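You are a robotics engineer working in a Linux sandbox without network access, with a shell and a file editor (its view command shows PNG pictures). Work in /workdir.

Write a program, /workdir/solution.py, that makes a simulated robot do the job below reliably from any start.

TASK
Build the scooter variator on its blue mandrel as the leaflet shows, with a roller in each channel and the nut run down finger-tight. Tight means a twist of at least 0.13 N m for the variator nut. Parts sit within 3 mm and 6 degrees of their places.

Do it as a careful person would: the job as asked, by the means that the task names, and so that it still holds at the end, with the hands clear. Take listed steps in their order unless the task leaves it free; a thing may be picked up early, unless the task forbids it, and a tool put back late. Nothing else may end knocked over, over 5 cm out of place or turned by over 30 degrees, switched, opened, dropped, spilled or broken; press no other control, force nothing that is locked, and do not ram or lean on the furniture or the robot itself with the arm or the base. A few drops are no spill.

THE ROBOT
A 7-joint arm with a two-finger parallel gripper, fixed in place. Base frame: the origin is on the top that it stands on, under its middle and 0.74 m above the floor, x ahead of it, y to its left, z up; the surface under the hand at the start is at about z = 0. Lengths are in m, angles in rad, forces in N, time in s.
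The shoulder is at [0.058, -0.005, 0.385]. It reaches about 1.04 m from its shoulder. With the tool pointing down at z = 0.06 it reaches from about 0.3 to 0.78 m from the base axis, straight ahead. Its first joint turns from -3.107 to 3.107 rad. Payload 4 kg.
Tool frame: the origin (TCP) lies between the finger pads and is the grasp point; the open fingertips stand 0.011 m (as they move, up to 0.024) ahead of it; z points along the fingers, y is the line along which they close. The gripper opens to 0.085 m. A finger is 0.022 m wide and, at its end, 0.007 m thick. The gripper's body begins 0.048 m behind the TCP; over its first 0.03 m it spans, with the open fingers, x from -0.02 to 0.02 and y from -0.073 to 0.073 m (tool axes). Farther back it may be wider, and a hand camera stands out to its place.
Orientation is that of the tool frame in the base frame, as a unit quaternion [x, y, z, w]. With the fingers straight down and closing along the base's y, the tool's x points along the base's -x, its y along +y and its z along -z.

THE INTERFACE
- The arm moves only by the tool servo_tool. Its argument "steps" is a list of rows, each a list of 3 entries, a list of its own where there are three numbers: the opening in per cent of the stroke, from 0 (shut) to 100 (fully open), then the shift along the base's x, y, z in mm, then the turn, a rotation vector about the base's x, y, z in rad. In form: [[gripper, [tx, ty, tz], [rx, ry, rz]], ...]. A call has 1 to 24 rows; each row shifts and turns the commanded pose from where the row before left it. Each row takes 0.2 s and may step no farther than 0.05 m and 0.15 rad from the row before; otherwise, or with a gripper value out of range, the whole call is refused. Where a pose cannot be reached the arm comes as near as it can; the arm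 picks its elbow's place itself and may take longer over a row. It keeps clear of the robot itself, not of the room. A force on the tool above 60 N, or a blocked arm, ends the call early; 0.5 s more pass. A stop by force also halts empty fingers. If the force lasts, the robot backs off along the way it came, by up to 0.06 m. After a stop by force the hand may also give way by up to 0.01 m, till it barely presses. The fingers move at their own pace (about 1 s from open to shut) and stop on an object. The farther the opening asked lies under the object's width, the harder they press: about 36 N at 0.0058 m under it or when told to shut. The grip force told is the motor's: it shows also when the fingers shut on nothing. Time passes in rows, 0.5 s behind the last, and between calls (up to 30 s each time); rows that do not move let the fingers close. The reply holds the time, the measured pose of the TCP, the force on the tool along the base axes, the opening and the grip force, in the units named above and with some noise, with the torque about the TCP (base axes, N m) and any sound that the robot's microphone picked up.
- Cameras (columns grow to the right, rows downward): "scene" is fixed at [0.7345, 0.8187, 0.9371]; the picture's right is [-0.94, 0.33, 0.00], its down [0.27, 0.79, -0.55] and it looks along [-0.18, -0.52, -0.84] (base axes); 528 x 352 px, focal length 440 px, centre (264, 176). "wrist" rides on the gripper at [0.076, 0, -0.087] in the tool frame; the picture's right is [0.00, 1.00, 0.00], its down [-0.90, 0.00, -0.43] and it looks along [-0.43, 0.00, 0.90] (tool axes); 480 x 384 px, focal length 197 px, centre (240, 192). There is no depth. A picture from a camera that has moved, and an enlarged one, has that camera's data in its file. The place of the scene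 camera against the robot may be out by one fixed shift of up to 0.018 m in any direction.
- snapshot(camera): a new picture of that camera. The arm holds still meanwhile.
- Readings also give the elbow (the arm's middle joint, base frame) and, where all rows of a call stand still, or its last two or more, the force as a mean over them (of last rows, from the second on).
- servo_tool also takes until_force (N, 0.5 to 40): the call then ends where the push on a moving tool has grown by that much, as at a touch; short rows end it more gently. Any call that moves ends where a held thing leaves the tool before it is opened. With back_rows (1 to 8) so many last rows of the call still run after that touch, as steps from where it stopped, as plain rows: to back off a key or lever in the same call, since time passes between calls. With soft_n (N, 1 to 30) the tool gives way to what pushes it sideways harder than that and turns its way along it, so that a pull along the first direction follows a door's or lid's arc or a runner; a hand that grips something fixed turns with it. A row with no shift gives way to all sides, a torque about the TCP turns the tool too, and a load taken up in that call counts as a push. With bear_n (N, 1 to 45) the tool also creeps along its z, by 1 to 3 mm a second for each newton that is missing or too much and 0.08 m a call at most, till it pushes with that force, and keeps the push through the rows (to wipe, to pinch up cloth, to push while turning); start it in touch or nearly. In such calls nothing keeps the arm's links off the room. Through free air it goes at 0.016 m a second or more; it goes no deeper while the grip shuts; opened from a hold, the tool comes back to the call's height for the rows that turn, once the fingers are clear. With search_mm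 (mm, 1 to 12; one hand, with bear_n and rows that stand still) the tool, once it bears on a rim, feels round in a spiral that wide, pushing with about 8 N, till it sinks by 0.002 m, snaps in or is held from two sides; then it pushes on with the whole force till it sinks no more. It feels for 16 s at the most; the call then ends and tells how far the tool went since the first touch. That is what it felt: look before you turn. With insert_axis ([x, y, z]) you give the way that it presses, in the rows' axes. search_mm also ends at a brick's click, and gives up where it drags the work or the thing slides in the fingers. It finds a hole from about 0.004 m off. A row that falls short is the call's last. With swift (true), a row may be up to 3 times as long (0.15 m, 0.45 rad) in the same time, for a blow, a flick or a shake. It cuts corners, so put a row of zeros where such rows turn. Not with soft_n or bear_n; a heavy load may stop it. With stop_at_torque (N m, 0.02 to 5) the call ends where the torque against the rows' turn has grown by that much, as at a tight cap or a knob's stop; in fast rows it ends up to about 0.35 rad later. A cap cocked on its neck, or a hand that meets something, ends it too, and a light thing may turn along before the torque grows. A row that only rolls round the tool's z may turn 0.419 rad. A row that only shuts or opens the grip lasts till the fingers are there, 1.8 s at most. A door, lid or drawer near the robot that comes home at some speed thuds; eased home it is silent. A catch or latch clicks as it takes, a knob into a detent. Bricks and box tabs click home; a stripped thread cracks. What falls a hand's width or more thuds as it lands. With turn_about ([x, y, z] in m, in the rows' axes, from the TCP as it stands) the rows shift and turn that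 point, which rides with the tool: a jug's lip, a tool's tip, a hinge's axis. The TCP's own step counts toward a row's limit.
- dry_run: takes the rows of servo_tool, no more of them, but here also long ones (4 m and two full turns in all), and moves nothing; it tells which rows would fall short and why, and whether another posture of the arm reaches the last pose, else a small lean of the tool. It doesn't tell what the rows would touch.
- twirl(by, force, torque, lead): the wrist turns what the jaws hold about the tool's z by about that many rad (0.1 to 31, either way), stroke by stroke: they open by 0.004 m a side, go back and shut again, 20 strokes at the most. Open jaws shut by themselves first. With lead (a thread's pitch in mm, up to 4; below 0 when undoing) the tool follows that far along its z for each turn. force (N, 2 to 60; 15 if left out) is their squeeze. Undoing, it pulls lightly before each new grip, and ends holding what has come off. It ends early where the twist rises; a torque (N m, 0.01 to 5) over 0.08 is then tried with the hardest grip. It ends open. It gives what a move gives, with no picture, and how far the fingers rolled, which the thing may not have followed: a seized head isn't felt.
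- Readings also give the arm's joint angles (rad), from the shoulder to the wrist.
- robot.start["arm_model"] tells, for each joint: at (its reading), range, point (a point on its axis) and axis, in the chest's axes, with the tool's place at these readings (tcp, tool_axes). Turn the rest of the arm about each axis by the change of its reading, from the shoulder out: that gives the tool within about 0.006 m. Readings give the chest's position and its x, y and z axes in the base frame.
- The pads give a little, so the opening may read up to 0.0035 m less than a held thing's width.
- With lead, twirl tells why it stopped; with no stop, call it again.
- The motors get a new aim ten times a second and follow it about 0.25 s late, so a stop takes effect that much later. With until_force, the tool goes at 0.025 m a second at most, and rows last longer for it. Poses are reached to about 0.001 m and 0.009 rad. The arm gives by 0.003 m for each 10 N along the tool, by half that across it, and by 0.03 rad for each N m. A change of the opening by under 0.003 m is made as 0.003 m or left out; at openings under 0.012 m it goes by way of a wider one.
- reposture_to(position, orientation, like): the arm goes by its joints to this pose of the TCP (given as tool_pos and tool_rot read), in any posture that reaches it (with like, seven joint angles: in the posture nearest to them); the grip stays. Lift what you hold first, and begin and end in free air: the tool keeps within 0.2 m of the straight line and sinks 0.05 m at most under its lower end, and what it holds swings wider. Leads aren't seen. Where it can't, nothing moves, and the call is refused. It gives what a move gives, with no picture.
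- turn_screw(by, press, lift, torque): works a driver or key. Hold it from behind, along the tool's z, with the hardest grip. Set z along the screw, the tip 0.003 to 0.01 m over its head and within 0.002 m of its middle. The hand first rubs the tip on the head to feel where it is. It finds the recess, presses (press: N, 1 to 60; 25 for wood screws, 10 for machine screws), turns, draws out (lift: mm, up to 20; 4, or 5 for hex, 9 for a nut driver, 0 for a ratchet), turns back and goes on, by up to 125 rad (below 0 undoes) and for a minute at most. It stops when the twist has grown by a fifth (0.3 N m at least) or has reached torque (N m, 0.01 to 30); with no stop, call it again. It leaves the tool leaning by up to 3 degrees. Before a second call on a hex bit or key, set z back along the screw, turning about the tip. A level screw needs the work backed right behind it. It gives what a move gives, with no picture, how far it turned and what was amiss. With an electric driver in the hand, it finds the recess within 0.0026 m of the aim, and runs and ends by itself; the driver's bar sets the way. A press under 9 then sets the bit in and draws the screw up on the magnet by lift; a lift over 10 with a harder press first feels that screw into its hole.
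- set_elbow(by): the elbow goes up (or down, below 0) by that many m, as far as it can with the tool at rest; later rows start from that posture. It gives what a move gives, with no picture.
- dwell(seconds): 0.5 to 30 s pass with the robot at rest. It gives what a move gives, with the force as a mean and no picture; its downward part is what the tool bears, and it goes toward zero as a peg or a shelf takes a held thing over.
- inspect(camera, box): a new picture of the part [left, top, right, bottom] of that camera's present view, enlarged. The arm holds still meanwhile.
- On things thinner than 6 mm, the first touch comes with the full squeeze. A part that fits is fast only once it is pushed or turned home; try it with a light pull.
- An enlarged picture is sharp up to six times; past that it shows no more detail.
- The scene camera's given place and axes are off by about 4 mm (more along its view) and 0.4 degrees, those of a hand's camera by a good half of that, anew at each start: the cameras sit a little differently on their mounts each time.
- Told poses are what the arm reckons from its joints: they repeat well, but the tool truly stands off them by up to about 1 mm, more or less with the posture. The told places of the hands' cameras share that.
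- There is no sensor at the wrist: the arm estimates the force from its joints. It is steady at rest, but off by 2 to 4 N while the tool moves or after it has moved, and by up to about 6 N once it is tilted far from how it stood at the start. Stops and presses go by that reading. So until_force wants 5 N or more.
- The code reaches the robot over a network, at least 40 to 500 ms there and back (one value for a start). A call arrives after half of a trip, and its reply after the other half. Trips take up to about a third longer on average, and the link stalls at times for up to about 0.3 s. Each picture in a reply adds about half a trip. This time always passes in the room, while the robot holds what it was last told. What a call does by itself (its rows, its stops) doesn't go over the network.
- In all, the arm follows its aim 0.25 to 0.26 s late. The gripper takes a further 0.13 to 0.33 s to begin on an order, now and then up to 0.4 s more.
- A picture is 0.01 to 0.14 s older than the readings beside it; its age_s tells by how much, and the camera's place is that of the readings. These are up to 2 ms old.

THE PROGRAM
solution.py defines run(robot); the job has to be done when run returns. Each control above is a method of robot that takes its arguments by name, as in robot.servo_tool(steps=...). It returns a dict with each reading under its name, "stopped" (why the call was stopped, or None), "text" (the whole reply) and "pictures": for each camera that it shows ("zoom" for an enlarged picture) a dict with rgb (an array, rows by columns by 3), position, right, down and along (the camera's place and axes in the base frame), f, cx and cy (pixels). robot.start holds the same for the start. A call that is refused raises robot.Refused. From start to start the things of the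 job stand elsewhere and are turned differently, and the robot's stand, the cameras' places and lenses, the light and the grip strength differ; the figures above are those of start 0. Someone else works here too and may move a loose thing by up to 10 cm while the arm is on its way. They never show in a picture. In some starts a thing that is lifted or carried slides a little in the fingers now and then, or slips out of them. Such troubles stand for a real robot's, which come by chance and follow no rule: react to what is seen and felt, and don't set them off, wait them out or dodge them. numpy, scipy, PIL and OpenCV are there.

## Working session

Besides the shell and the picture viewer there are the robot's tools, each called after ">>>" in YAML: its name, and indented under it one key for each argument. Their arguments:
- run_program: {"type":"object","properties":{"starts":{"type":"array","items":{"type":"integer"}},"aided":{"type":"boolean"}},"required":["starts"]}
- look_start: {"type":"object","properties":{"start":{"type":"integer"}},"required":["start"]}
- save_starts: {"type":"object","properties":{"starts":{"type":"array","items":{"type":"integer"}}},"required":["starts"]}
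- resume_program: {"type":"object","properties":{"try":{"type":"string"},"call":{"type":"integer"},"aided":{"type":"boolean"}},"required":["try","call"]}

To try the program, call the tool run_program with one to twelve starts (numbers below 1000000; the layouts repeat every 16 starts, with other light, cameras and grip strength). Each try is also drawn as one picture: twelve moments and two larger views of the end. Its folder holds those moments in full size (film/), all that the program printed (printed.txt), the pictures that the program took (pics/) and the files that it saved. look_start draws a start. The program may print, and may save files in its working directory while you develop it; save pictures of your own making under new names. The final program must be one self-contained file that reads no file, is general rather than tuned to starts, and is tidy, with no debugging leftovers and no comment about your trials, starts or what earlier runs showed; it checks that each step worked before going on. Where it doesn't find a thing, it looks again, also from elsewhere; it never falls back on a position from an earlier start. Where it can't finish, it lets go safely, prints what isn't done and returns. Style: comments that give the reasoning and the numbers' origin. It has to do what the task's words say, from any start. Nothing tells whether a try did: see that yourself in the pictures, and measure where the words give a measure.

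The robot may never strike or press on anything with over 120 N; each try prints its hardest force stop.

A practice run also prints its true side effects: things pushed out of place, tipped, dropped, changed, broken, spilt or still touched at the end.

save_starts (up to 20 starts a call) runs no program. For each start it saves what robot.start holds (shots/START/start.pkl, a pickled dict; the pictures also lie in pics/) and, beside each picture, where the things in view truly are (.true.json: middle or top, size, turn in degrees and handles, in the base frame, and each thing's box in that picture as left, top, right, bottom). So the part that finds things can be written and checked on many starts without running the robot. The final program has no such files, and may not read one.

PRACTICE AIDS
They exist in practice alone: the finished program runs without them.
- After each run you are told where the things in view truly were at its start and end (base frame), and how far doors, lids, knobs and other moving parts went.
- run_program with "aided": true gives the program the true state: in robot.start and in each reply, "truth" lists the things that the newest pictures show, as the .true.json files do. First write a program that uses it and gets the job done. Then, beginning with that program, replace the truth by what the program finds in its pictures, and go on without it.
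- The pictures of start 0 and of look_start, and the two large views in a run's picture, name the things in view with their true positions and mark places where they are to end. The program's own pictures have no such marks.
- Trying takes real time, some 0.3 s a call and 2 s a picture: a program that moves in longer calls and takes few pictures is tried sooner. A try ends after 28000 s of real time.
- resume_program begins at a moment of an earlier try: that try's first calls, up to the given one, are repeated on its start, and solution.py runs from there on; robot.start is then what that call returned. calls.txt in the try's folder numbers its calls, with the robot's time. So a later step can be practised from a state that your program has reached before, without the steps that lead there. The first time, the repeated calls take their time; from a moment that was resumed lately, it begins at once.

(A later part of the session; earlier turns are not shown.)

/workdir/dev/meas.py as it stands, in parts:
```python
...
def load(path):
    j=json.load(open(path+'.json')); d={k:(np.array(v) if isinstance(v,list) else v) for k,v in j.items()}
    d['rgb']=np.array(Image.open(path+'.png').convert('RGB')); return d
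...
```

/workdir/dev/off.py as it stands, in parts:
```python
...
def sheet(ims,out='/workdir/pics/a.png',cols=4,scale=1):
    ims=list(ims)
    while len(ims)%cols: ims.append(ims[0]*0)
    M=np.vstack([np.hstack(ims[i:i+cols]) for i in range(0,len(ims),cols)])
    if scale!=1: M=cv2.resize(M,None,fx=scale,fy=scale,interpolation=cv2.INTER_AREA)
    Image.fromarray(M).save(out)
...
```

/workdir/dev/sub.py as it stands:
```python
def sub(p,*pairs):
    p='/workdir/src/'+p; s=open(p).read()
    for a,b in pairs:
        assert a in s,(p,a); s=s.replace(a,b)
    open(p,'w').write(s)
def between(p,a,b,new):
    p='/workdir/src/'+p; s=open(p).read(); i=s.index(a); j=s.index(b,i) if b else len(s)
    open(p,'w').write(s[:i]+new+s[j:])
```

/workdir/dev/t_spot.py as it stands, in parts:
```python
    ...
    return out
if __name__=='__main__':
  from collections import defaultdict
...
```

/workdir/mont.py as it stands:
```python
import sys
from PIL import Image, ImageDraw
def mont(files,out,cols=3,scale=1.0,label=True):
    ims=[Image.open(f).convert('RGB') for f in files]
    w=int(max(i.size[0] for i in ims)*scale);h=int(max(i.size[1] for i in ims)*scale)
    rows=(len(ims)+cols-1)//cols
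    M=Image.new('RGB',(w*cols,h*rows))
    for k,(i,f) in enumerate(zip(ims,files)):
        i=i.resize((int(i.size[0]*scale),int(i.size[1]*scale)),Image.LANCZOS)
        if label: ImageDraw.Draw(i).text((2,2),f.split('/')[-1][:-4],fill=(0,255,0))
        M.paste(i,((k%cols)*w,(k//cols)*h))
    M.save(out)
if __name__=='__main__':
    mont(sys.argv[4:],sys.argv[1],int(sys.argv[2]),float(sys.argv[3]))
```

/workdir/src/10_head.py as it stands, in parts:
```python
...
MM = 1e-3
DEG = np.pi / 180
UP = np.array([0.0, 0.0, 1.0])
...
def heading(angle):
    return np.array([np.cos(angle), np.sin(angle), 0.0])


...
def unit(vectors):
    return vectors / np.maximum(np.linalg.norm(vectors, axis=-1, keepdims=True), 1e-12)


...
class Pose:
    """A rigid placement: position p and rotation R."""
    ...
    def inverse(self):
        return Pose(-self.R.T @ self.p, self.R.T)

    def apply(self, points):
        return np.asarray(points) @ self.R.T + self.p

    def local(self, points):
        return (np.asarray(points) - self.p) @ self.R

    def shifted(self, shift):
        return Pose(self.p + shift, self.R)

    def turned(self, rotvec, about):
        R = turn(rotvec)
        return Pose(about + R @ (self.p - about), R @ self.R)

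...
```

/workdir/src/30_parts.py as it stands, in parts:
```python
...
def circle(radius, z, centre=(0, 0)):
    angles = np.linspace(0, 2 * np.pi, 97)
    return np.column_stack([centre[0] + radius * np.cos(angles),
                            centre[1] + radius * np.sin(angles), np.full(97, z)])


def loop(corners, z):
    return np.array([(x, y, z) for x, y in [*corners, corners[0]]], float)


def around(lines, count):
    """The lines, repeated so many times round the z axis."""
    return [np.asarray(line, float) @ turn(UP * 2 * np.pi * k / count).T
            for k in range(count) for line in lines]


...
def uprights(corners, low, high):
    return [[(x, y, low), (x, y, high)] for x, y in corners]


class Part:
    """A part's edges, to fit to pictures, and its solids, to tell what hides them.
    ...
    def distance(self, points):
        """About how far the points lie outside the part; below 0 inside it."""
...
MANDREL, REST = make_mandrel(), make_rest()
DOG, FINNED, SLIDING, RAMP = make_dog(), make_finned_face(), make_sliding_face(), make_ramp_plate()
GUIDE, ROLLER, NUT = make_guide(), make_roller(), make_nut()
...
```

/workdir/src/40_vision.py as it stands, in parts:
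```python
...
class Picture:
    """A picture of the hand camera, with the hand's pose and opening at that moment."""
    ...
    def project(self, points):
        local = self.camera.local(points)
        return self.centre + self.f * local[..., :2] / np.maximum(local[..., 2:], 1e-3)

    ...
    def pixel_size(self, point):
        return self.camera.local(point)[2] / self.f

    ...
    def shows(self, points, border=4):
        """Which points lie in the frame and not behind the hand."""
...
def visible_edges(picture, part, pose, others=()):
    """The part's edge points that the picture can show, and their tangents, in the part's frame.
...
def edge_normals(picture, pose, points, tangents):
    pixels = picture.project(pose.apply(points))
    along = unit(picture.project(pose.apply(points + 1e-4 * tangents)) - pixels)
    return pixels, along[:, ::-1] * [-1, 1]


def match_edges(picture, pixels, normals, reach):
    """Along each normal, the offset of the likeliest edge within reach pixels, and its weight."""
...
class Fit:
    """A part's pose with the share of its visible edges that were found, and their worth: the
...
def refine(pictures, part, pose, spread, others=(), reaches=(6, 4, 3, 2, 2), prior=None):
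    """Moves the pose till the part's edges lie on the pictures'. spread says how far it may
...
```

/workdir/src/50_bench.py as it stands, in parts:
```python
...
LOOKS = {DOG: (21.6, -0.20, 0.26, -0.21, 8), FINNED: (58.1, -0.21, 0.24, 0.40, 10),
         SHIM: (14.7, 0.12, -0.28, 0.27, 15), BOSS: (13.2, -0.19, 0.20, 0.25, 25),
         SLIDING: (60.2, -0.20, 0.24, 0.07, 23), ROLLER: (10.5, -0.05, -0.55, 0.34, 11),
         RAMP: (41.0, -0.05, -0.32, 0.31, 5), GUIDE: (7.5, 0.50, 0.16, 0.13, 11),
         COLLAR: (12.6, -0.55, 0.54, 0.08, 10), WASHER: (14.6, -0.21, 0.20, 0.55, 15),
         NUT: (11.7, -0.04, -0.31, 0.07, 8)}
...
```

```bash
cd /workdir
grep -v '^  go' runs/011_start1/log.txt | sed -n '13,400p' | grep -v calib | sed 's/stopped in row \([0-9]*\): the force on the tool changed.*got miss/TOUCH\1/; s/np.float64//g' | cut -c1-170 | awk '/== roller/{n++} n<=2 || /== (ramp|slide|spacer|washer|nut)/{p=1} /== roller/&&n>2{p=0} p' | head -150
```

```text
== starter dog 0 t 108
  d011_find_starter 0.895 at [519.2 280.3 5.4] []
  grip cost 0.543 yaw/tilt -13.6 0 open 0.0574 turn None r 0.538
  d012_hover_starter 0.841 at [519.4 280.7 6.3] [0.26 0.47 0.84]
  lower None miss [-0.52 -0.25 -0.40] [0.0, -2.4, 1.4]
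  closed 44.1 for 45.4 33
  d013_hand_starter 0.831 at [632.7 215.1 162.8] [0.48 -0.00 0.40] [0.33 0.65 0.13]
  lower None miss [0.26 0.27 0.39] [0.4, -1.8, 0.9]
  reached 56.4 over seat; planned 56
  d014_check_starter 0.885 at [631.9 215.3 30.5] [-0.66 0.34 1.6] [0.10 -0.18 -7.2]
== finned drive face 0 t 151
  d015_find_finned 0.99 at [619.1 505.5 15.4] [('sliding face', (0.27), (-307.747))]
  grip cost 0.312 yaw/tilt 3.52 10 open 0.0422 turn None r 0.75
  d016_hover_finned 0.0168 at [616.6 510.1 15.4] [-2.6 4.6 0.01]
SETBACK it isn't where it was
== finned drive face 1 t 178
  d017_find_finned 0.0629 at [607.8 512.7 15.6] [('sliding face', (0.06), (-936.936))]
  d018_find_finned 0.986 at [594.3 554.6 15.4] [('sliding face', (0.28), (-291.742))]
  grip cost 0.311 yaw/tilt -0.533 10 open 0.0422 turn None r 0.766
  d019_hover_finned 0.961 at [594.3 554.5 15.9] [-0.07 -0.04 0.47]
  lower None miss [0.84 -0.18 -0.21] [-1.5, -1.6, -0.4]
  closed 30 for 30.2 33.5
  d020_hand_finned 0.965 at [632.9 215.5 173.4] [0.62 -0.01 0.55] [0.05 0.21 0.42]
  lower None miss [0.22 0.27 0.06] [0.0, -1.2, -3.6]
  reached 20.1 over seat; planned 20
  d021_check_finned 0.982 at [632.7 215.6 49.9] [-0.09 0.18 0.48] [-0.09 -0.04 1.1]
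== copper shim 0 t 234
  d022_find_copper 0.994 at [455.5 199.2 14.8] [('nut', (0.4), (3.418))]
  d023_rest_rest 0.83 at [453.0 198.1 6.9] 25.9
  grip cost 0.555 yaw/tilt -6.38 0 open 0.0422 turn None r 0.443
  d024_hover_copper 0.93 at [455.0 199.0 15.1] [-0.49 -0.20 0.28]
  lower None miss [0.49 0.04 0.22] [-0.3, -2.7, 0.9]
  closed 29.6 for 30.2 33.7
  d025_hand_copper 0.911 at [632.6 215.1 159.6] [0.74 -0.01 0.07] [0.14 -0.07 0.19]
  lower TOUCH13 [-0.27 0.01 10.5] [0.5, -1.7, 0.7]
  reached 28.5 over seat; planned 18
  d026_hand_copper 0.885 at [631.9 215.1 161.1] [0.20 0.01 -0.08] [-0.17 -0.41 -0.20]
  lower None miss [0.35 0.63 0.41] [-0.7, -0.8, 2.1]
  reached 18.4 over seat; planned 18
  d027_check_copper 0.97 at [632.8 215.6 66.1] [0.18 0.24 0.22] [-0.27 0.35 5.5]
== drive boss 0 t 283
  d028_find_drive 0.904 at [689.1 303.2 17.5] [('washer', (0.4), (8.293))]
  grip cost 0.00175 yaw/tilt 10.1 0 open 0.036 turn None r 0.698
  d029_hover_drive 0.909 at [688.9 303.5 17.7] [-0.24 0.35 0.21]
  lower None miss [-0.37 -0.32 -0.71] [-0.6, -2.9, -0.1]
  closed 23.9 for 24 33.9
  d030_hand_drive 0.868 at [632.3 215.1 175.9] [0.52 -0.01 0.09] [0.42 0.13 -0.40]
  lower None miss [0.35 0.18 2.0] [0.8, -2.1, 4.3]
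  reached 0.0453 over seat; planned 0
  d031_check_drive 0.925 at [632.1 215.4 85.6] [-0.54 0.02 1.2] [0.04 -0.17 1.4]
== sliding face 0 t 324
  d032_find_sliding 0.943 at [807.8 336.0 20.7] [('finned drive face', (0.81), (389.935))]
  grip cost 0.445 yaw/tilt -6.76 20 open 0.0482 turn None r 0.815
  d033_hover_sliding 0.949 at [807.4 336.3 21.1] [-0.38 0.31 0.34]
  lower None miss [-0.33 -0.45 -0.35] [-0.1, -1.1, 0.1]
  closed 35 for 36.2 34.3
  d034_hand_sliding 0.914 at [632.8 215.2 179.9] [0.64 -0.05 0.13] [0.12 -0.18 0.09]
  lower TOUCH18 [0.78 0.35 2.1] [-2.2, -1.4, -1.5]
  reached 0.0885 over seat; planned 0
  d035_check_sliding 0.923 at [633.5 215.7 88.5] [0.53 -0.67 0.66] [-0.15 0.13 0.04]
== roller 0 t 371
  d036_find_roller 0.834 at [634.9 -4.6 10.3] []
  grip cost 1.45 yaw/tilt 51.7 -25 open 0.027 turn None r 0.58
  d037_hover_roller 0.895 at [635.3 -3.4 11.0] [0.42 1.2 0.70]
  lower None miss [-0.48 -0.10 -0.61] [3.0, -3.4, 3.4]
  closed 14.8 for 15 33.7
  d038_hand_roller 0.996 at [653.5 237.3 112.1] [-0.12 -0.06 0.72] [0.11 0.13 -0.29]
  lower None miss [-0.08 0.51 -1.6] [-0.6, -2.6, 0.8]
  reached 5.69 over seat; planned 7.3
  d039_check_roller 0.802 at [649.3 233.0 96.8] [-6.3 10.4 -0.58] [0.49 -0.20 0.94]
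== roller 0 t 418
  d040_find_roller 0.647 at [606.9 327.8 10.2] []
  grip cost 4.1 yaw/tilt -85.9 5 open 0.032 turn 0 r 0.638
  d041_hover_roller 0.8 at [606.8 327.6 10.8] [-0.14 -0.23 0.52]
  lower None miss [-0.38 -0.22 -0.60] [-0.5, -3.6, 2.1]
  closed 20.1 for 20 33.7
  aside [0.39 0.37 0.01] 5 0
  lower TOUCH5 [0.09 -0.86 2.9] [-1.2, -2.6, 3.4]
  d042_find_roller 0.815 at [392.7 371.7 10.2] []
  grip cost 0.0808 yaw/tilt -89.8 0 open 0.027 turn None r 0.499
  d043_hover_roller 0.928 at [392.7 371.4 11.0] [0.00 -0.30 0.79]
  lower None miss [0.07 -0.37 -0.21] [0.1, -2.1, 0.0]
  closed 14.8 for 15 34
  d044_hand_roller 0.965 at [611.3 194.4 112.0] [0.64 -0.14 0.24] [1.2 0.01 -0.11]
  lower None miss [1.0 -0.44 -0.18] [-1.1, -1.5, 0.9]
  reached 7.82 over seat; planned 8.02
  d045_check_roller 0.75 at [610.7 194.6 96.0] [-0.29 9.6 0.89] [-9.2 9.9 0.97]
== ramp plate 0 t 727
  d066_find_ramp 0.977 at [553.6 80.2 7.9] []
  grip cost 0.011 yaw/tilt 27.8 0 open 0.0422 turn None r 0.5
  d067_hover_ramp 0.915 at [553.2 80.0 8.1] [-0.46 -0.19 0.26]
  lower None miss [-1.1 -0.19 -0.66] [1.1, -1.3, 1.8]
  closed 28.9 for 30.2 33.4
  d068_hand_ramp 0.847 at [633.9 214.7 168.0] [0.73 -0.09 -0.37] [0.26 0.07 0.20]
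  lower None miss [-0.14 0.36 -1.3] [0.3, -1.1, -1.6]
  reached -3.28 over seat; planned 0
  d069_check_ramp 0.946 at [632.4 215.9 106.9] [0.46 0.37 -3.5] [-0.12 -0.08 0.26]
== slide guide 0 t 770
  d070_find_slide 0.833 at [544.3 -52.4 7.8] []
  grip cost 0.165 yaw/tilt 34.6 0 open 0.03 turn None r 0.487
  d071_hover_slide 0.85 at [543.8 -52.3 7.7] [-0.57 0.09 -0.02]
  lower None miss [0.04 -0.17 0.09] [0.4, 0.0, 1.5]
  closed 17.9 for 18 33.8
  d072_hand_slide 0.736 at [643.3 257.8 134.6] [4.4 -0.02 -2.9] [-0.42 5.1 -0.62]
  lower TOUCH4 [0.78 0.29 16.4] [0.5, -1.4, 3.6]
  reached 14.4 over seat; planned 0
  d073_hand_slide 0.775 at [644.9 261.2 131.6] [0.05 -0.06 -0.16] [-0.38 -0.21 -0.45]
  lower TOUCH4 [0.71 0.91 16.5] [-0.7, -2.9, 3.9]
  reached 14.5 over seat; planned 0
  d074_hand_slide 0.769 at [644.8 261.3 131.6] [0.01 0.02 -0.01] [-0.10 0.09 -0.05]
  lower TOUCH3 [0.53 0.73 16.3] [-0.6, -2.0, 1.4]
  reached 14.3 over seat; planned 0
  d075_hand_slide 0.768 at [644.1 261.3 131.6] [0.09 0.01 -0.13] [0.10 0.11 0.06]
  lower TOUCH4 [0.97 0.49 17.0] [0.3, 0.4, 1.4]
  reached 15 over seat; planned 0
  d076_hand_slide 0.768 at [645.3 261.6 130.4] [-0.03 0.01 0.04] [-0.16 0.07 -0.01]
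  lower TOUCH4 [0.54 1.1 16.8] [1.5, -0.3, 3.5]
  reached 14.8 over seat; planned 0
  d077_hand_slide 0.818 at [644.9 261.6 130.9] [-0.29 -0.02 -0.20] [0.09 -0.51 -0.04]
  lower TOUCH4 [-0.06 0.41 16.8] [-0.1, -2.4, 2.5]
  reached 14.8 over seat; planned -1.39e-14
SETBACK it won't go into its place
  aside [0.55 -0.09 0.01] 0 0
  lower TOUCH5 [0.37 0.13 5.8] [0.9, 0.5, 0.5]
== slide guide 1 t 863
  d078_find_slide 0.912 at [547.8 -88.9 8.0] []
  grip cost 0.182 yaw/tilt 0.482 5 open 0.03 turn None r 0.494
  d079_hover_slide 0.844 at [547.6 -88.9 7.6] [-0.18 -0.01 -0.37]
  lower None miss [0.77 0.23 -0.18] [1.3, -2.2, 2.6]
  closed 17.9 for 18 33.9
  d080_hand_slide 0.754 at [645.9 259.9 131.0] [0.93 -0.02 0.92] [0.35 1.9 0.37]
  lower TOUCH5 [0.77 0.95 12.2] [0.0, 0.1, 3.9]
  reached 10.2 over seat; planned 0
  d081_hand_slide 0.785 at [644.5 261.6 131.1] [-0.13 -0.07 0.12] [-0.44 -0.19 -0.87]
  lower TOUCH5 [0.15 0.51 12.1] [-0.4, -1.3, 4.2]
  reached 10.1 over seat; planned 0
  d082_hand_slide 0.832 at [644.4 260.9 131.4] [0.15 -0.08 -0.21] [-0.66 0.25 -0.74]
  lower TOUCH5 [0.72 0.88 12.6] [1.3, -1.6, 3.3]
  reached 10.5 over seat; planned 0
  d083_hand_slide 0.794 at [644.5 261.9 130.3] [-0.12 0.03 0.21] [-0.16 0.05 0.15]
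  lower TOUCH5 [0.61 0.30 12.2] [2.0, -2.6, 2.7]
  reached 10.2 over seat; planned 0
  d084_hand_slide 0.789 at [644.5 261.0 130.8] [-0.02 -0.00 0.02] [0.05 0.02 -0.02]
  lower TOUCH5 [1.1 0.63 12.0] [0.9, -1.6, 4.2]
  reached 10 over seat; planned 0
  d085_hand_slide 0.806 at [645.0 261.6 131.0] [-0.10 -0.00 0.09] [0.14 -0.25 -0.05]
  lower TOUCH5 [0.33 0.52 12.0] [-0.9, -0.8, 2.6]
  reached 10 over seat; planned 0
SETBACK it won't go into its place
  aside [0.55 -0.09 0.01] 5 0
```

View /workdir/runs/011_start1/film.png

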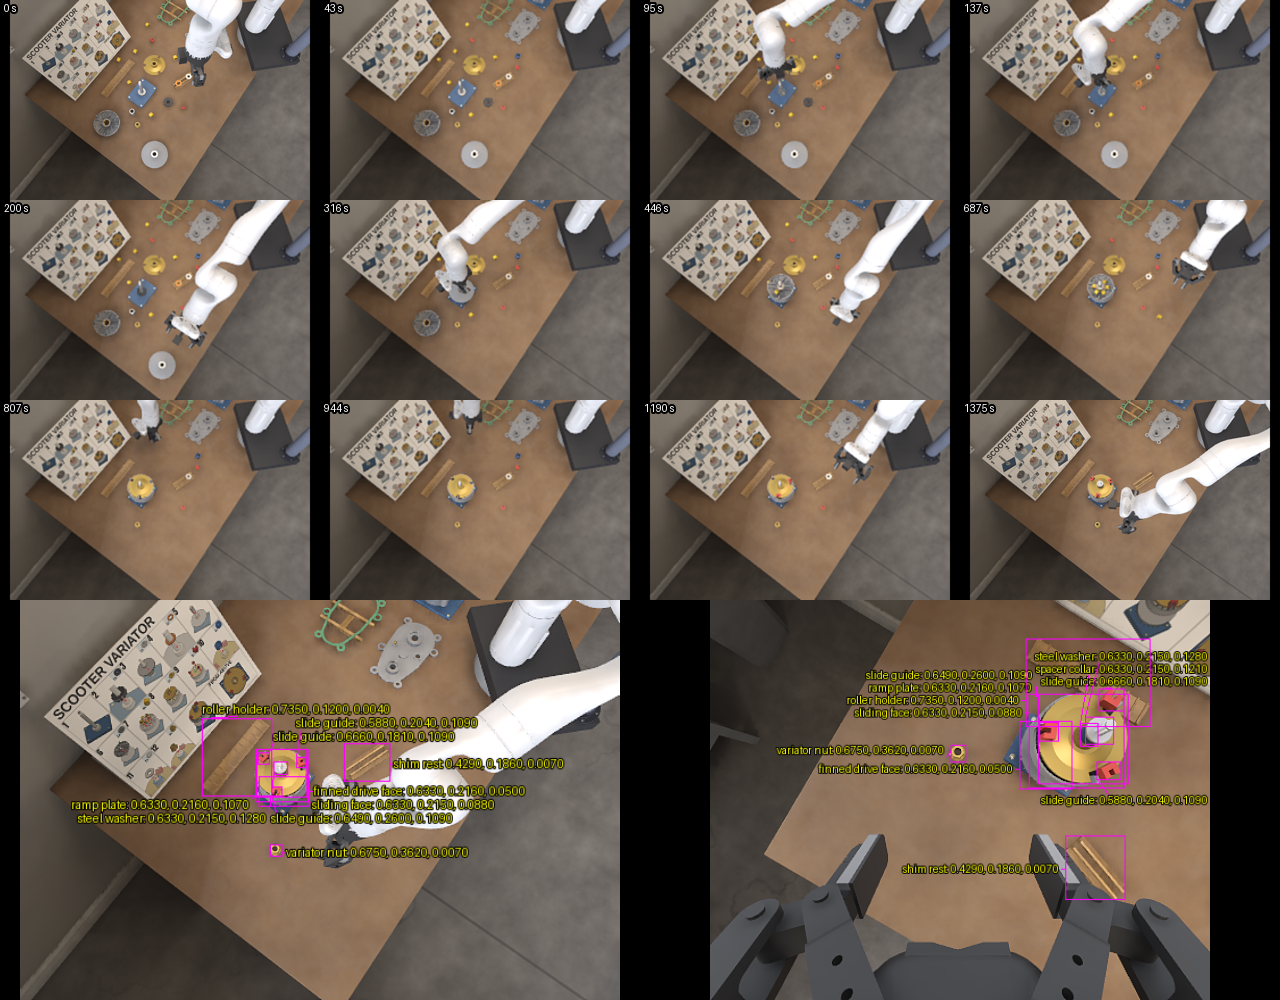

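```bash
cd /workdir; grep -v '^  go' runs/011_start1/log.txt | sed 's/stopped in row \([0-9]*\): the force on the tool changed.*got miss/TOUCH\1/; s/np.float64//g' | cut -c1-150 | awk '/== slide guide 3/{p=1} p' | grep -v 'find\|hover\|closed\|grip' | head -50; ls runs/011_start1/d*check_slide*jpg; python mont.py pics/a.png 3 1 runs/011_start1/d{065,069,073,081}*.jpg $(ls runs/011_start1/d*check_slide*jpg | head -2)
```

```text
== slide guide 3 t 1040
  lower None miss [-0.36 -0.05 -0.13] [0.1, -1.1, 3.6]
  d096_hand_slide 0.897 at [645.0 261.1 129.8] [-0.35 -0.02 1.5] [0.25 0.34 0.37]
  lower TOUCH5 [-0.16 0.78 3.9] [2.1, -3.0, 3.1]
  reached 1.94 over seat; planned 0
  d097_check_slide 0.872 at [644.1 260.6 108.4] [-0.91 0.56 2.7] [-1.9 -4.0 -0.04]
== slide guide 0 t 1094
  lower None miss [-0.30 0.37 0.80] [0.1, -2.2, 1.7]
  d100_hand_slide 0.84 at [586.5 201.7 131.1] [0.02 -0.02 0.74] [0.36 -1.6 0.07]
  lower TOUCH5 [0.15 0.79 4.6] [1.5, -1.2, 3.6]
  reached 2.62 over seat; planned 1.39e-14
  d101_hand_slide 0.817 at [586.9 202.7 131.7] [0.18 0.01 -0.09] [0.16 2.5 0.20]
  lower TOUCH5 [0.43 -0.14 4.5] [0.0, 0.5, 4.1]
  reached 2.49 over seat; planned 0
  d102_hand_slide 0.911 at [586.0 202.4 130.9] [-0.21 -0.02 0.12] [-0.23 -2.5 -0.34]
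  lower None miss [0.90 -0.38 2.5] [0.6, -2.4, 4.4]
  reached 0.491 over seat; planned 0
  d103_check_slide 0.902 at [587.7 203.0 109.2] [-1.0 0.17 3.5] [-0.52 0.58 -1.6]
== slide guide 0 t 1162
  lower None miss [-0.81 0.04 0.05] [1.3, -3.0, 0.0]
  d106_hand_slide 0.773 at [667.1 181.3 129.5] [-0.66 0.04 2.5] [0.69 -0.41 0.36]
  lower None miss [0.50 0.15 2.1] [1.6, -1.3, 3.6]
  reached 0.115 over seat; planned 0
  d107_check_slide 0.922 at [665.8 180.9 107.7] [0.17 -1.1 2.0] [-0.28 0.02 -0.92]
== spacer collar 0 t 1224
  lower None miss [-0.12 -0.04 -1.3] [-0.8, -1.2, 1.6]
  d110_hand_spacer 0.899 at [633.7 215.2 168.1] [0.82 -0.00 -3.5] [-0.20 -0.49 1.3]
  lower None miss [-0.31 0.35 -0.06] [0.8, -0.3, 1.0]
  reached -2.05 over seat; planned -1.39e-14
  d111_check_spacer 0.876 at [632.1 215.2 121.8] [-0.57 0.11 -3.1] [0.17 0.26 1.1]
== washer 0 t 1274
  d113_rest_rest 0.802 at [403.6 174.2 6.9] 25.9
  lower None miss [-1.7 -0.18 -0.29] [0.1, -2.9, 0.5]
  d115_hand_washer 0.867 at [632.5 215.5 160.6] [0.49 -0.01 -0.13] [0.26 -0.01 -0.18]
  lower None miss [-0.07 0.02 -0.93] [0.7, -2.5, 1.6]
  reached -2.94 over seat; planned 0
  d116_check_washer 0.946 at [632.8 214.7 128.5] [0.09 -0.63 -3.6] [-0.21 0.21 4.4]
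== nut 0 t 1317
SETBACK there is no room for the fingers
== nut 1 t 1332
SETBACK there is no room for the fingers
== nut 2 t 1346
SETBACK there is no room for the fingers
== nut 3 t 1362
SETBACK there is no room for the fingers
runs/011_start1/d097_check_slide.jpg
runs/011_start1/d103_check_slide.jpg
runs/011_start1/d107_check_slide.jpg
```

View /workdir/pics/a.png

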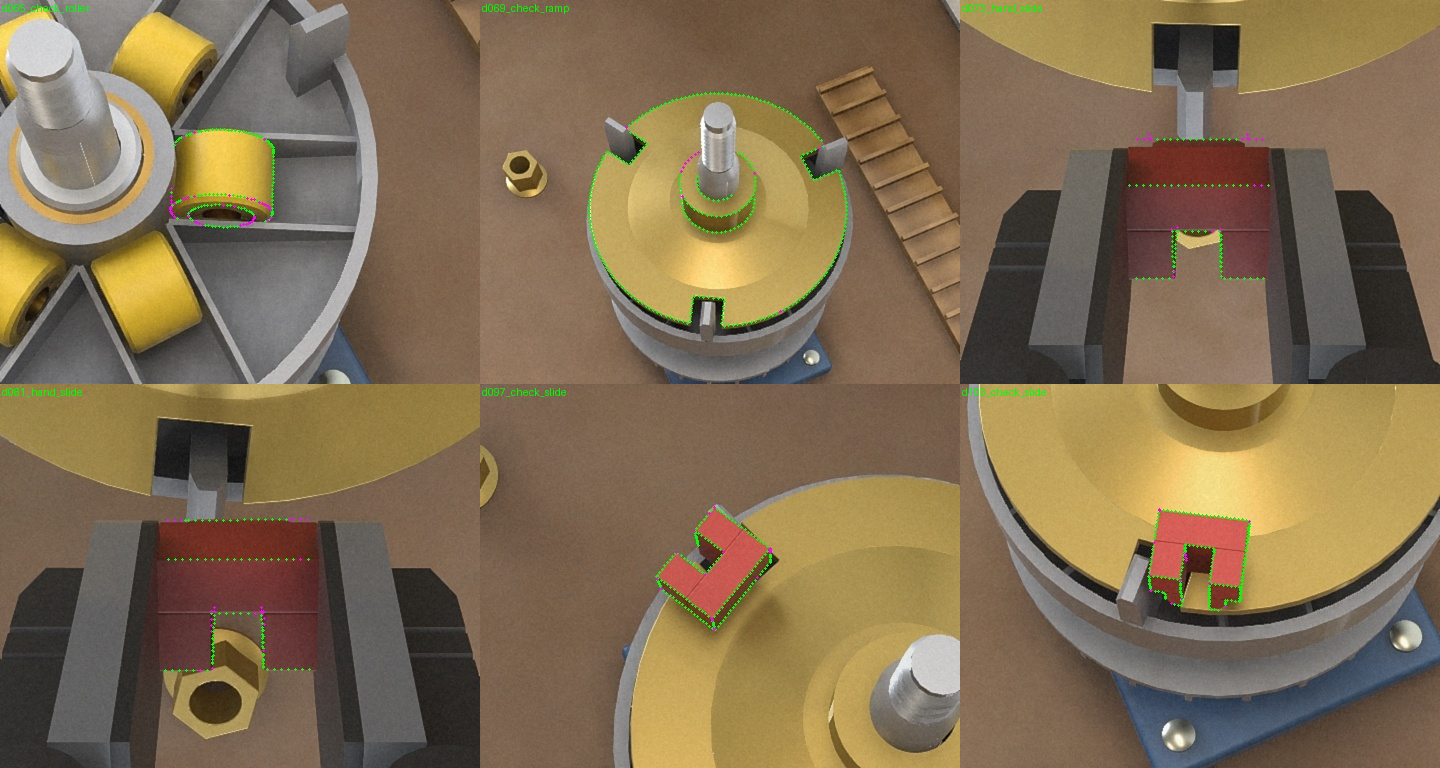

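```bash
cd /workdir/dev; cat >> off.py <<'E'
import pickle
PARTS={p.name:p for p in (MANDREL,REST,*LOOKS)}
def loaddbg(path):
    if not os.path.exists(path): path=sorted(glob.glob('/workdir/runs/'+path+'*.pkl'))[0]
    d=pickle.load(open(path,'rb')); told=Pose(*d['told'])
    raw=dict(rgb=cv2.imdecode(d['jpg'],1),position=told.p,right=told.R[:,0],down=told.R[:,1],along=told.R[:,2],f=d['f'],cx=d['centre'][0]+.5,cy=d['centre'][1]+.5)
    p=Picture(raw,Pose(*d['tool']),d['width'],told.inverse()@Pose(*d['camera'])); p.path=path
    p.fit=d['fit'] and Fit(PARTS[d['fit'][0]],Pose(*d['fit'][1:])); p.others=[(PARTS[n],Pose(a,b)) for n,a,b in d['others']]
    return p
def crop(pic,point,half,s,items=(),text=''):
    "enlarged crop round a 3D point with (part,pose) edges drawn"
    c=pic.project(point); A=np.array([[s,0,half*s-c[0]*s],[0,s,half*s-c[1]*s]])
    im=cv2.warpAffine(pic.rgb.astype(np.uint8),A,(int(2*half*s),)*2,flags=cv2.INTER_CUBIC)
    for k,(part,pose) in enumerate(items):
        P=pose.apply(visible_edges(pic,part,pose)[0]) if isinstance(part,Part) else pose.apply(part)
        for u in (pic.project(P)-c+half)*s: cv2.circle(im,(int(round(u[0])),int(round(u[1]))),1,[(0,255,0),(0,255,255),(255,0,255)][k%3],-1)
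    cv2.putText(im,text,(3,14),0,0.5,(255,255,255),1)
    return im
E
cat > t_x.py <<'E'
from off import *
ims=[]
for n in ('011_start1/d065','011_start1/d045','011_start1/d034','011_start1/d035','011_start1/d033','011_start1/d069'):
    p=loaddbg(n)
    pose=p.fit.pose if p.fit.part is SLIDING else [w for q,w in p.others if q is SLIDING][0]
    f=refine([p],SLIDING,pose,(.002,.002,.002,.01,.01,.1),[o for o in p.others if o[0] is not SLIDING]+([(RAMP,p.fit.pose)] if p.fit.part is RAMP else []))
    print(n,f.share,(f.pose.p-pose.p)/MM,(f.pose.yaw-pose.yaw)/DEG)
    for k in range(3):
        c=f.pose.apply(.053*heading(k*120*DEG)+.035*UP)
        if p.shows(c,20).all(): h=0.016/p.pixel_size(c); ims.append(cv2.resize(crop(p,c,h,190/h,[(SLIDING,f.pose)],n[-4:]),(380,380)))
sheet(ims[:12],cols=4)
E
python t_x.py
```

```text
011_start1/d065 0.8991042402220482 [-0.0213 -0.2434 -0.0034] 0.15320515523645392
011_start1/d045 0.9664270968551848 [ 0.2701 -0.1409  0.1845] 0.8122129547064819
011_start1/d034 0.9145600372892408 [ 0.0033  0.0004 -0.0012] 0.005254435974608246
011_start1/d035 0.9230377005438921 [ 0.3309  0.1251 -0.3735] -0.002005365935272989
011_start1/d033 0.9485557329065935 [ 0.0382 -0.0031  0.0796] 0.004004073380121834
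011_start1/d069 0.7795503391843794 [ 0.336  -0.0565  0.3853] 0.17511744030128967
```

View /workdir/pics/a.png

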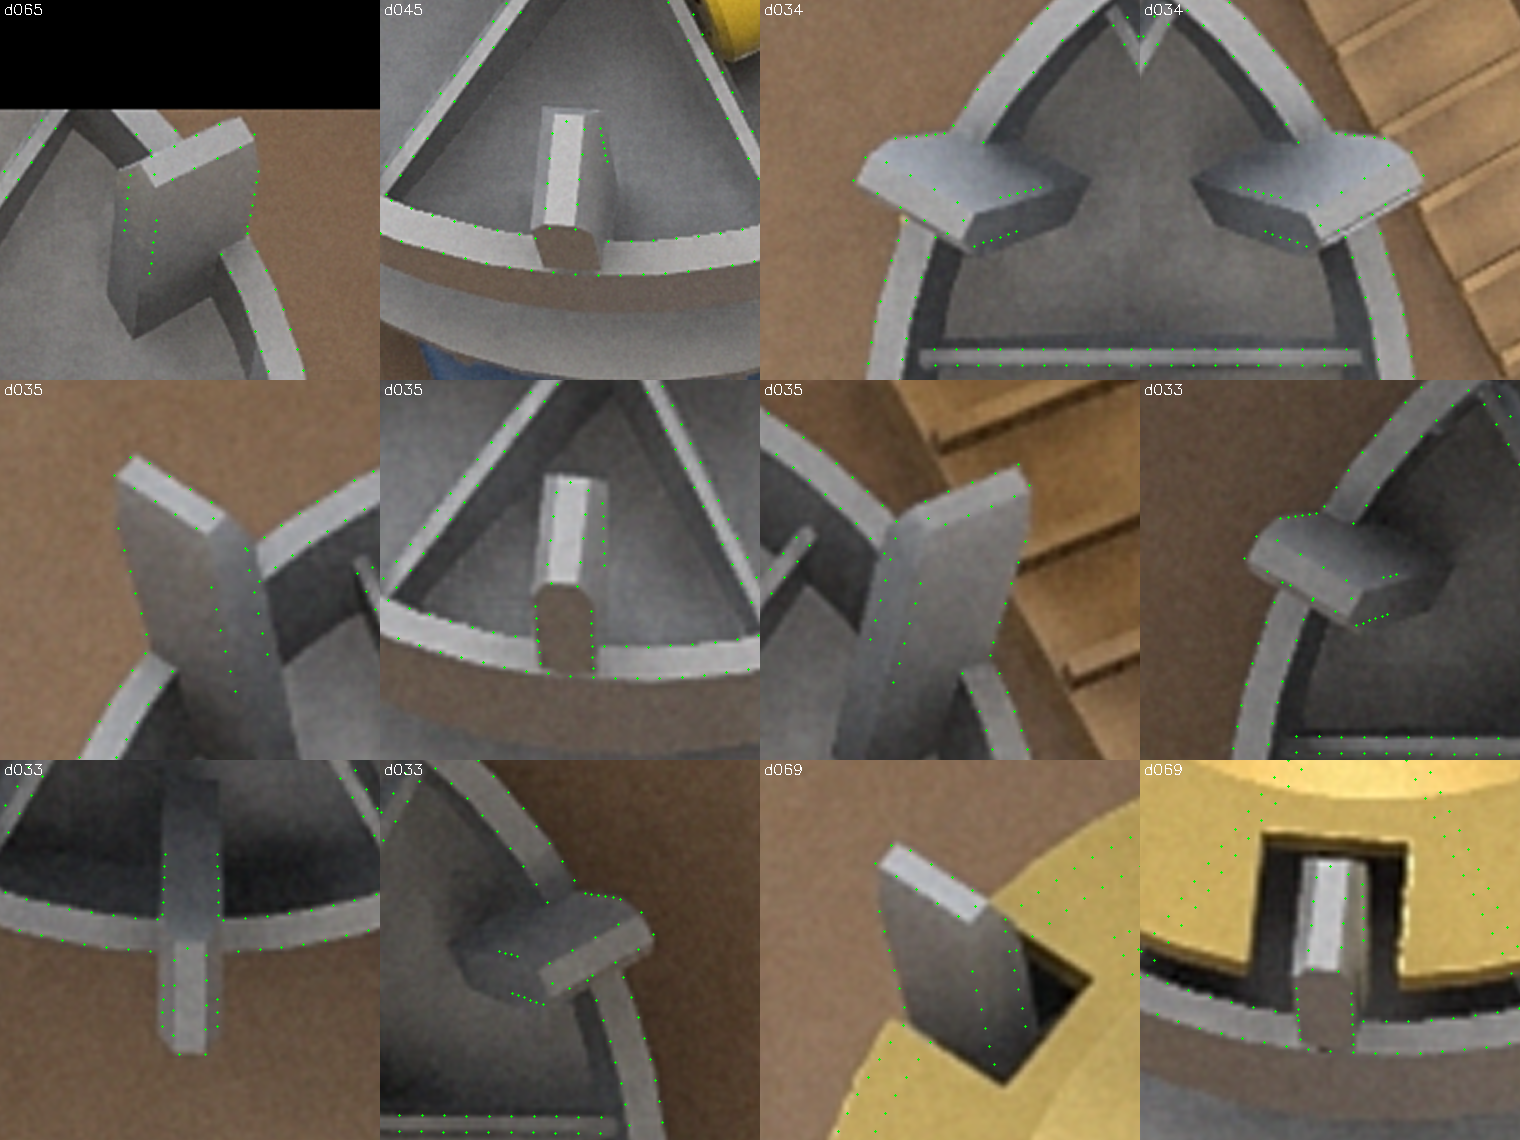

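```bash
cd /workdir/dev; cat > dimfit.py <<'E'
"fit free dimensions of a line drawing to debug pictures"
from off import *
def dimfit(names,x0,lines_of,views,part,its=4,spread=(.002,.002,.002,.02,.02,.05),sig=1.0):
    # views: (picture,pose,others); lines_of(x)->list of polylines (mm)
    x=np.array(x0,float)
    def pts(x,N):
        P=[];T=[]
        for l,n in zip(lines_of(x),N):
            l=np.asarray(l,float); t=(np.arange(n)+.5)/n*(len(l)-1); i=t.astype(int); f=(t-i)[:,None]
            P.append((l[i]*(1-f)+l[i+1]*f)*MM); T.append(unit(l[i+1]-l[i]))
        return np.vstack(P),np.vstack(T)
    N=[max(int(np.linalg.norm(np.diff(np.asarray(l,float),axis=0),axis=1).sum()/.5),2) for l in lines_of(x)]
    poses=[v[1] for v in views]
    for it in range(its):
        P,T=pts(x,N); dP=[(pts(x+.01*np.eye(len(x))[k],N)[0]-P)/.01 for k in range(len(x))]
        n=len(x); H=np.zeros((n+6*len(views),)*2); g=np.zeros(len(H)); rs=[]
        for v,(p,p0,others) in enumerate(views):
            pose=poses[v]; eye=pose.local(p.camera.p); tw=unit(eye-P)
            keep=p.shows(pose.apply(P))&(part.distance(P[:,None]+tw[:,None]*np.geomspace(.0015,.15,28)[:,None]).min(1)>-.0001)&(np.abs((tw*T).sum(1))<.97)
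            for o,w in others: keep&=o.distance(w.local(pose.apply(P[:,None]+tw[:,None]*np.arange(1,140,1.5)[:,None]*MM))).min(1)>.0002
            px,nn=edge_normals(p,pose,P[keep],T[keep]); o,su=match_edges(p,px,nn,4 if it<2 else 2.5)
            J=np.zeros((len(o),len(H))); W=pose.apply(P[keep])
            for k in range(n): J[:,k]=((p.project(pose.apply(P[keep]+dP[k][keep]*.01))-px)*nn).sum(1)/.01
            for k in range(3):
                e=np.eye(3)[k]; J[:,n+6*v+k]=((p.project(W+e*1e-5)-px)*nn).sum(1)/1e-5; J[:,n+6*v+3+k]=((p.project(W+np.cross(e*1e-4,W-pose.p))-px)*nn).sum(1)/1e-4
            w=su/(1+(o/1.)**2); H+=J.T@(J*w[:,None]); g+=J.T@(w*o); rs.append(np.abs(o[su>.5]))
            i=np.arange(6)+n+6*v; H[i,i]+=1/np.array(spread)**2; g[i]+=np.r_[p0.p-pose.p,Rotation.from_matrix(p0.R@pose.R.T).as_rotvec()]/np.array(spread)**2
        i=np.arange(n); H[i,i]+=1/sig**2; g[i]+=(np.array(x0)-x)/sig**2
        st=np.linalg.solve(H,g); x+=st[:n]
        poses=[q.turned(st[n+6*v+3:n+6*v+6],q.p).shifted(st[n+6*v:n+6*v+3]) for v,q in enumerate(poses)]
    sd=np.sqrt(np.diag(np.linalg.inv(H)))[:n]
    print(' '.join(f'{a}={b:.2f}({c:.2f})' for a,b,c in zip(names.split(),x,sd)),'med',np.median(np.concatenate(rs)).round(2))
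    return x,poses
def views_of(pats,part):
    V=[]
    for pat in pats:
        for f in sorted(glob.glob('/workdir/runs/'+pat+'*.pkl')):
            p=loaddbg(f)
            if p.fit and p.fit.part is part: V.append((p,p.fit.pose,p.others))
    return V
if __name__=='__main__':
    V=views_of(['011_start[12]/d*_sliding'],SLIDING)
    for f in glob.glob('/workdir/runs/011_start[12]/d*check_roller.pkl'):
        p=loaddbg(f); o=[o for o in p.others if o[0] is not SLIDING]
        V.append((p,refine([p],SLIDING,[w for q,w in p.others if q is SLIDING][0],(.001,.001,.001,.005,.005,.1),o).pose,o))
    def L(x):
        ri,hw,rt,ht,zt,ro,rimi,rimz,hub,hubz,bush,bore,ra,rb,rz=x
        post=[(ri,-hw),(ro,-hw),(ro,hw),(ri,hw)]
        return [circle(58.2,rimz),circle(rimi,rimz),circle(hub,hubz),circle(bush,hubz),circle(bore,hubz),*around([[(y,20,rz),(y,53,rz)] for y in (-rb,-ra,ra,rb)],6),*around(uprights(post,27,38.5),3),*around([loop([(rt,-ht),(ro,-ht),(ro,ht),(rt,ht)],zt)],3)]
    S=Part('s',58,42,[circle(1,1)],[(12.2,18.1,18.1,0,32),(55.2,58.2,58.2,10,26)],[((47,-2.4,10),(58,2.4,40),k*120*DEG) for k in range(3)])
    dimfit('ri hw rt ht zt ro rimi rimz hub hubz bush bore ra rb rz',[46.9,2.5,48.1,1.3,42,58,55.2,26,18.1,32,14,12.2,8.8,10.3,21.7],L,V,S,spread=(.002,.002,.0003,.01,.01,.05))
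    V=[v for v in views_of(['011_start1/d*find_slide','011_start1/d*hover_slide','011_start1/d*check_slide'],GUIDE)]
    def L(x):
        hy,sy,sx,fb,fy,sb,so,hz,top,fr=x
        head=[(fr,sy),(fr,hy),(-7,hy),(-7,-hy),(fr,-hy),(fr,-sy),(sx,-sy),(sx,sy)]
        foot=[(fr,sy),(fr,fy),(fb,fy),(fb,-fy),(fr,-fy),(fr,-sy)]; sole=[(fr,sy),(fr,so),(sb,so),(sb,-so),(fr,-so),(fr,-sy),(sx,-sy),(sx,sy)]
        seg=lambda l:[l[i:i+2] for i in range(len(l)-1)]
        return [*seg(loop(head,top)),*seg(loop(sole,0)),*seg([(a,b,hz) for a,b in [(fr,fy),*head[1:5],foot[4]]]),*uprights(head,hz,top),*uprights(foot,2.7,hz)]
    print(len(V)); dimfit('hy sy sx fb fy sb so hz top fr',[9,2.85,-.3,-5,6.15,-3.9,5,7,16,7],L,V,GUIDE,spread=(.002,.002,.0005,.01,.01,.05))
    V=views_of(['011_start1/d*_ramp'],RAMP)
    def L(x):
        r,rz,nb,nw,hub,top,bore,hz,flat=x
        rim=[r*heading(a*DEG)+rz*UP for a in np.linspace(7.2,112.8,40)]
        return [circle(hub,top),circle(bore,top),circle(hub,hz),circle(flat,rz),*around([rim,[(53.6,-nw,rz),(nb,-nw,rz)],[(nb,-nw,rz),(nb,nw,rz)],[(nb,nw,rz),(53.6,nw,rz)]],3)]
    dimfit('r rz nb nw hub top bore hz flat',[54.2,2.8,42,6.45,15.1,17,8.2,6.6,38.4],L,V,RAMP,spread=(.002,.002,.0003,.01,.01,.05))
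E
python dimfit.py; cd ..; grep -A12 'roller 0' runs/011_start2/log.txt | tail -14 | cut -c1-150; grep -c . runs/011_start2/calls.txt; grep '^  go' runs/011_start2/log.txt | tail -4
```

```text
ri=47.12(0.02) hw=2.55(0.01) rt=48.35(0.02) ht=1.28(0.01) zt=42.16(0.08) ro=57.73(0.01) rimi=55.05(0.00) rimz=26.02(0.07) hub=18.12(0.00) hubz=32.11(0.07) bush=14.04(0.01) bore=12.15(0.01) ra=8.94(0.00) rb=10.32(0.00) rz=22.03(0.07) med 0.13
15
hy=8.98(0.01) sy=2.95(0.01) sx=-0.45(0.02) fb=-5.00(1.00) fy=6.05(0.06) sb=-3.90(1.00) so=5.00(1.00) hz=7.37(0.18) top=16.26(0.18) fr=6.93(0.02) med 0.17
r=54.17(0.09) rz=2.83(0.34) nb=41.78(0.07) nw=6.42(0.02) hub=15.09(0.03) top=17.19(0.32) bore=8.14(0.02) hz=7.18(0.34) flat=38.15(0.06) med 0.16
  d050_check_roller 0.689 at [271.4 534.3 89.4] [-2.3 2.7 -1.0] [-4.0 1.9 -0.54]
== roller 0 t 495
  go 5 miss [0.74 -0.21 -0.06] 0.305
  d051_find_roller 0.858 at [369.9 622.2 9.9] []
  grip cost 0.651 yaw/tilt -11 0 open 0.027 turn None r 0.695
  go 10 miss [-0.41 0.03 -0.21] 0.257
  d052_hover_roller 0.944 at [370.1 622.3 10.8] [0.20 0.13 0.93]
  go 1 miss [-0.32 -0.50 -0.04] 0.459
  lower None miss [0.08 0.40 -0.74] [0.6, 1.0, 3.5]
  closed 14.8 for 15 40
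  go 4 miss [-0.50 0.30 0.0] 0.162
  go 22 miss [61.3 37.9 86.5] 61.1
SETBACK the arm fell short of its aim
  go 2 miss [1.7 -1.5 -6.2] 0.486
299
  go 1 miss [-0.32 -0.50 -0.04] 0.459
  go 4 miss [-0.50 0.30 0.0] 0.162
  go 22 miss [61.3 37.9 86.5] 61.1
  go 2 miss [1.7 -1.5 -6.2] 0.486
```

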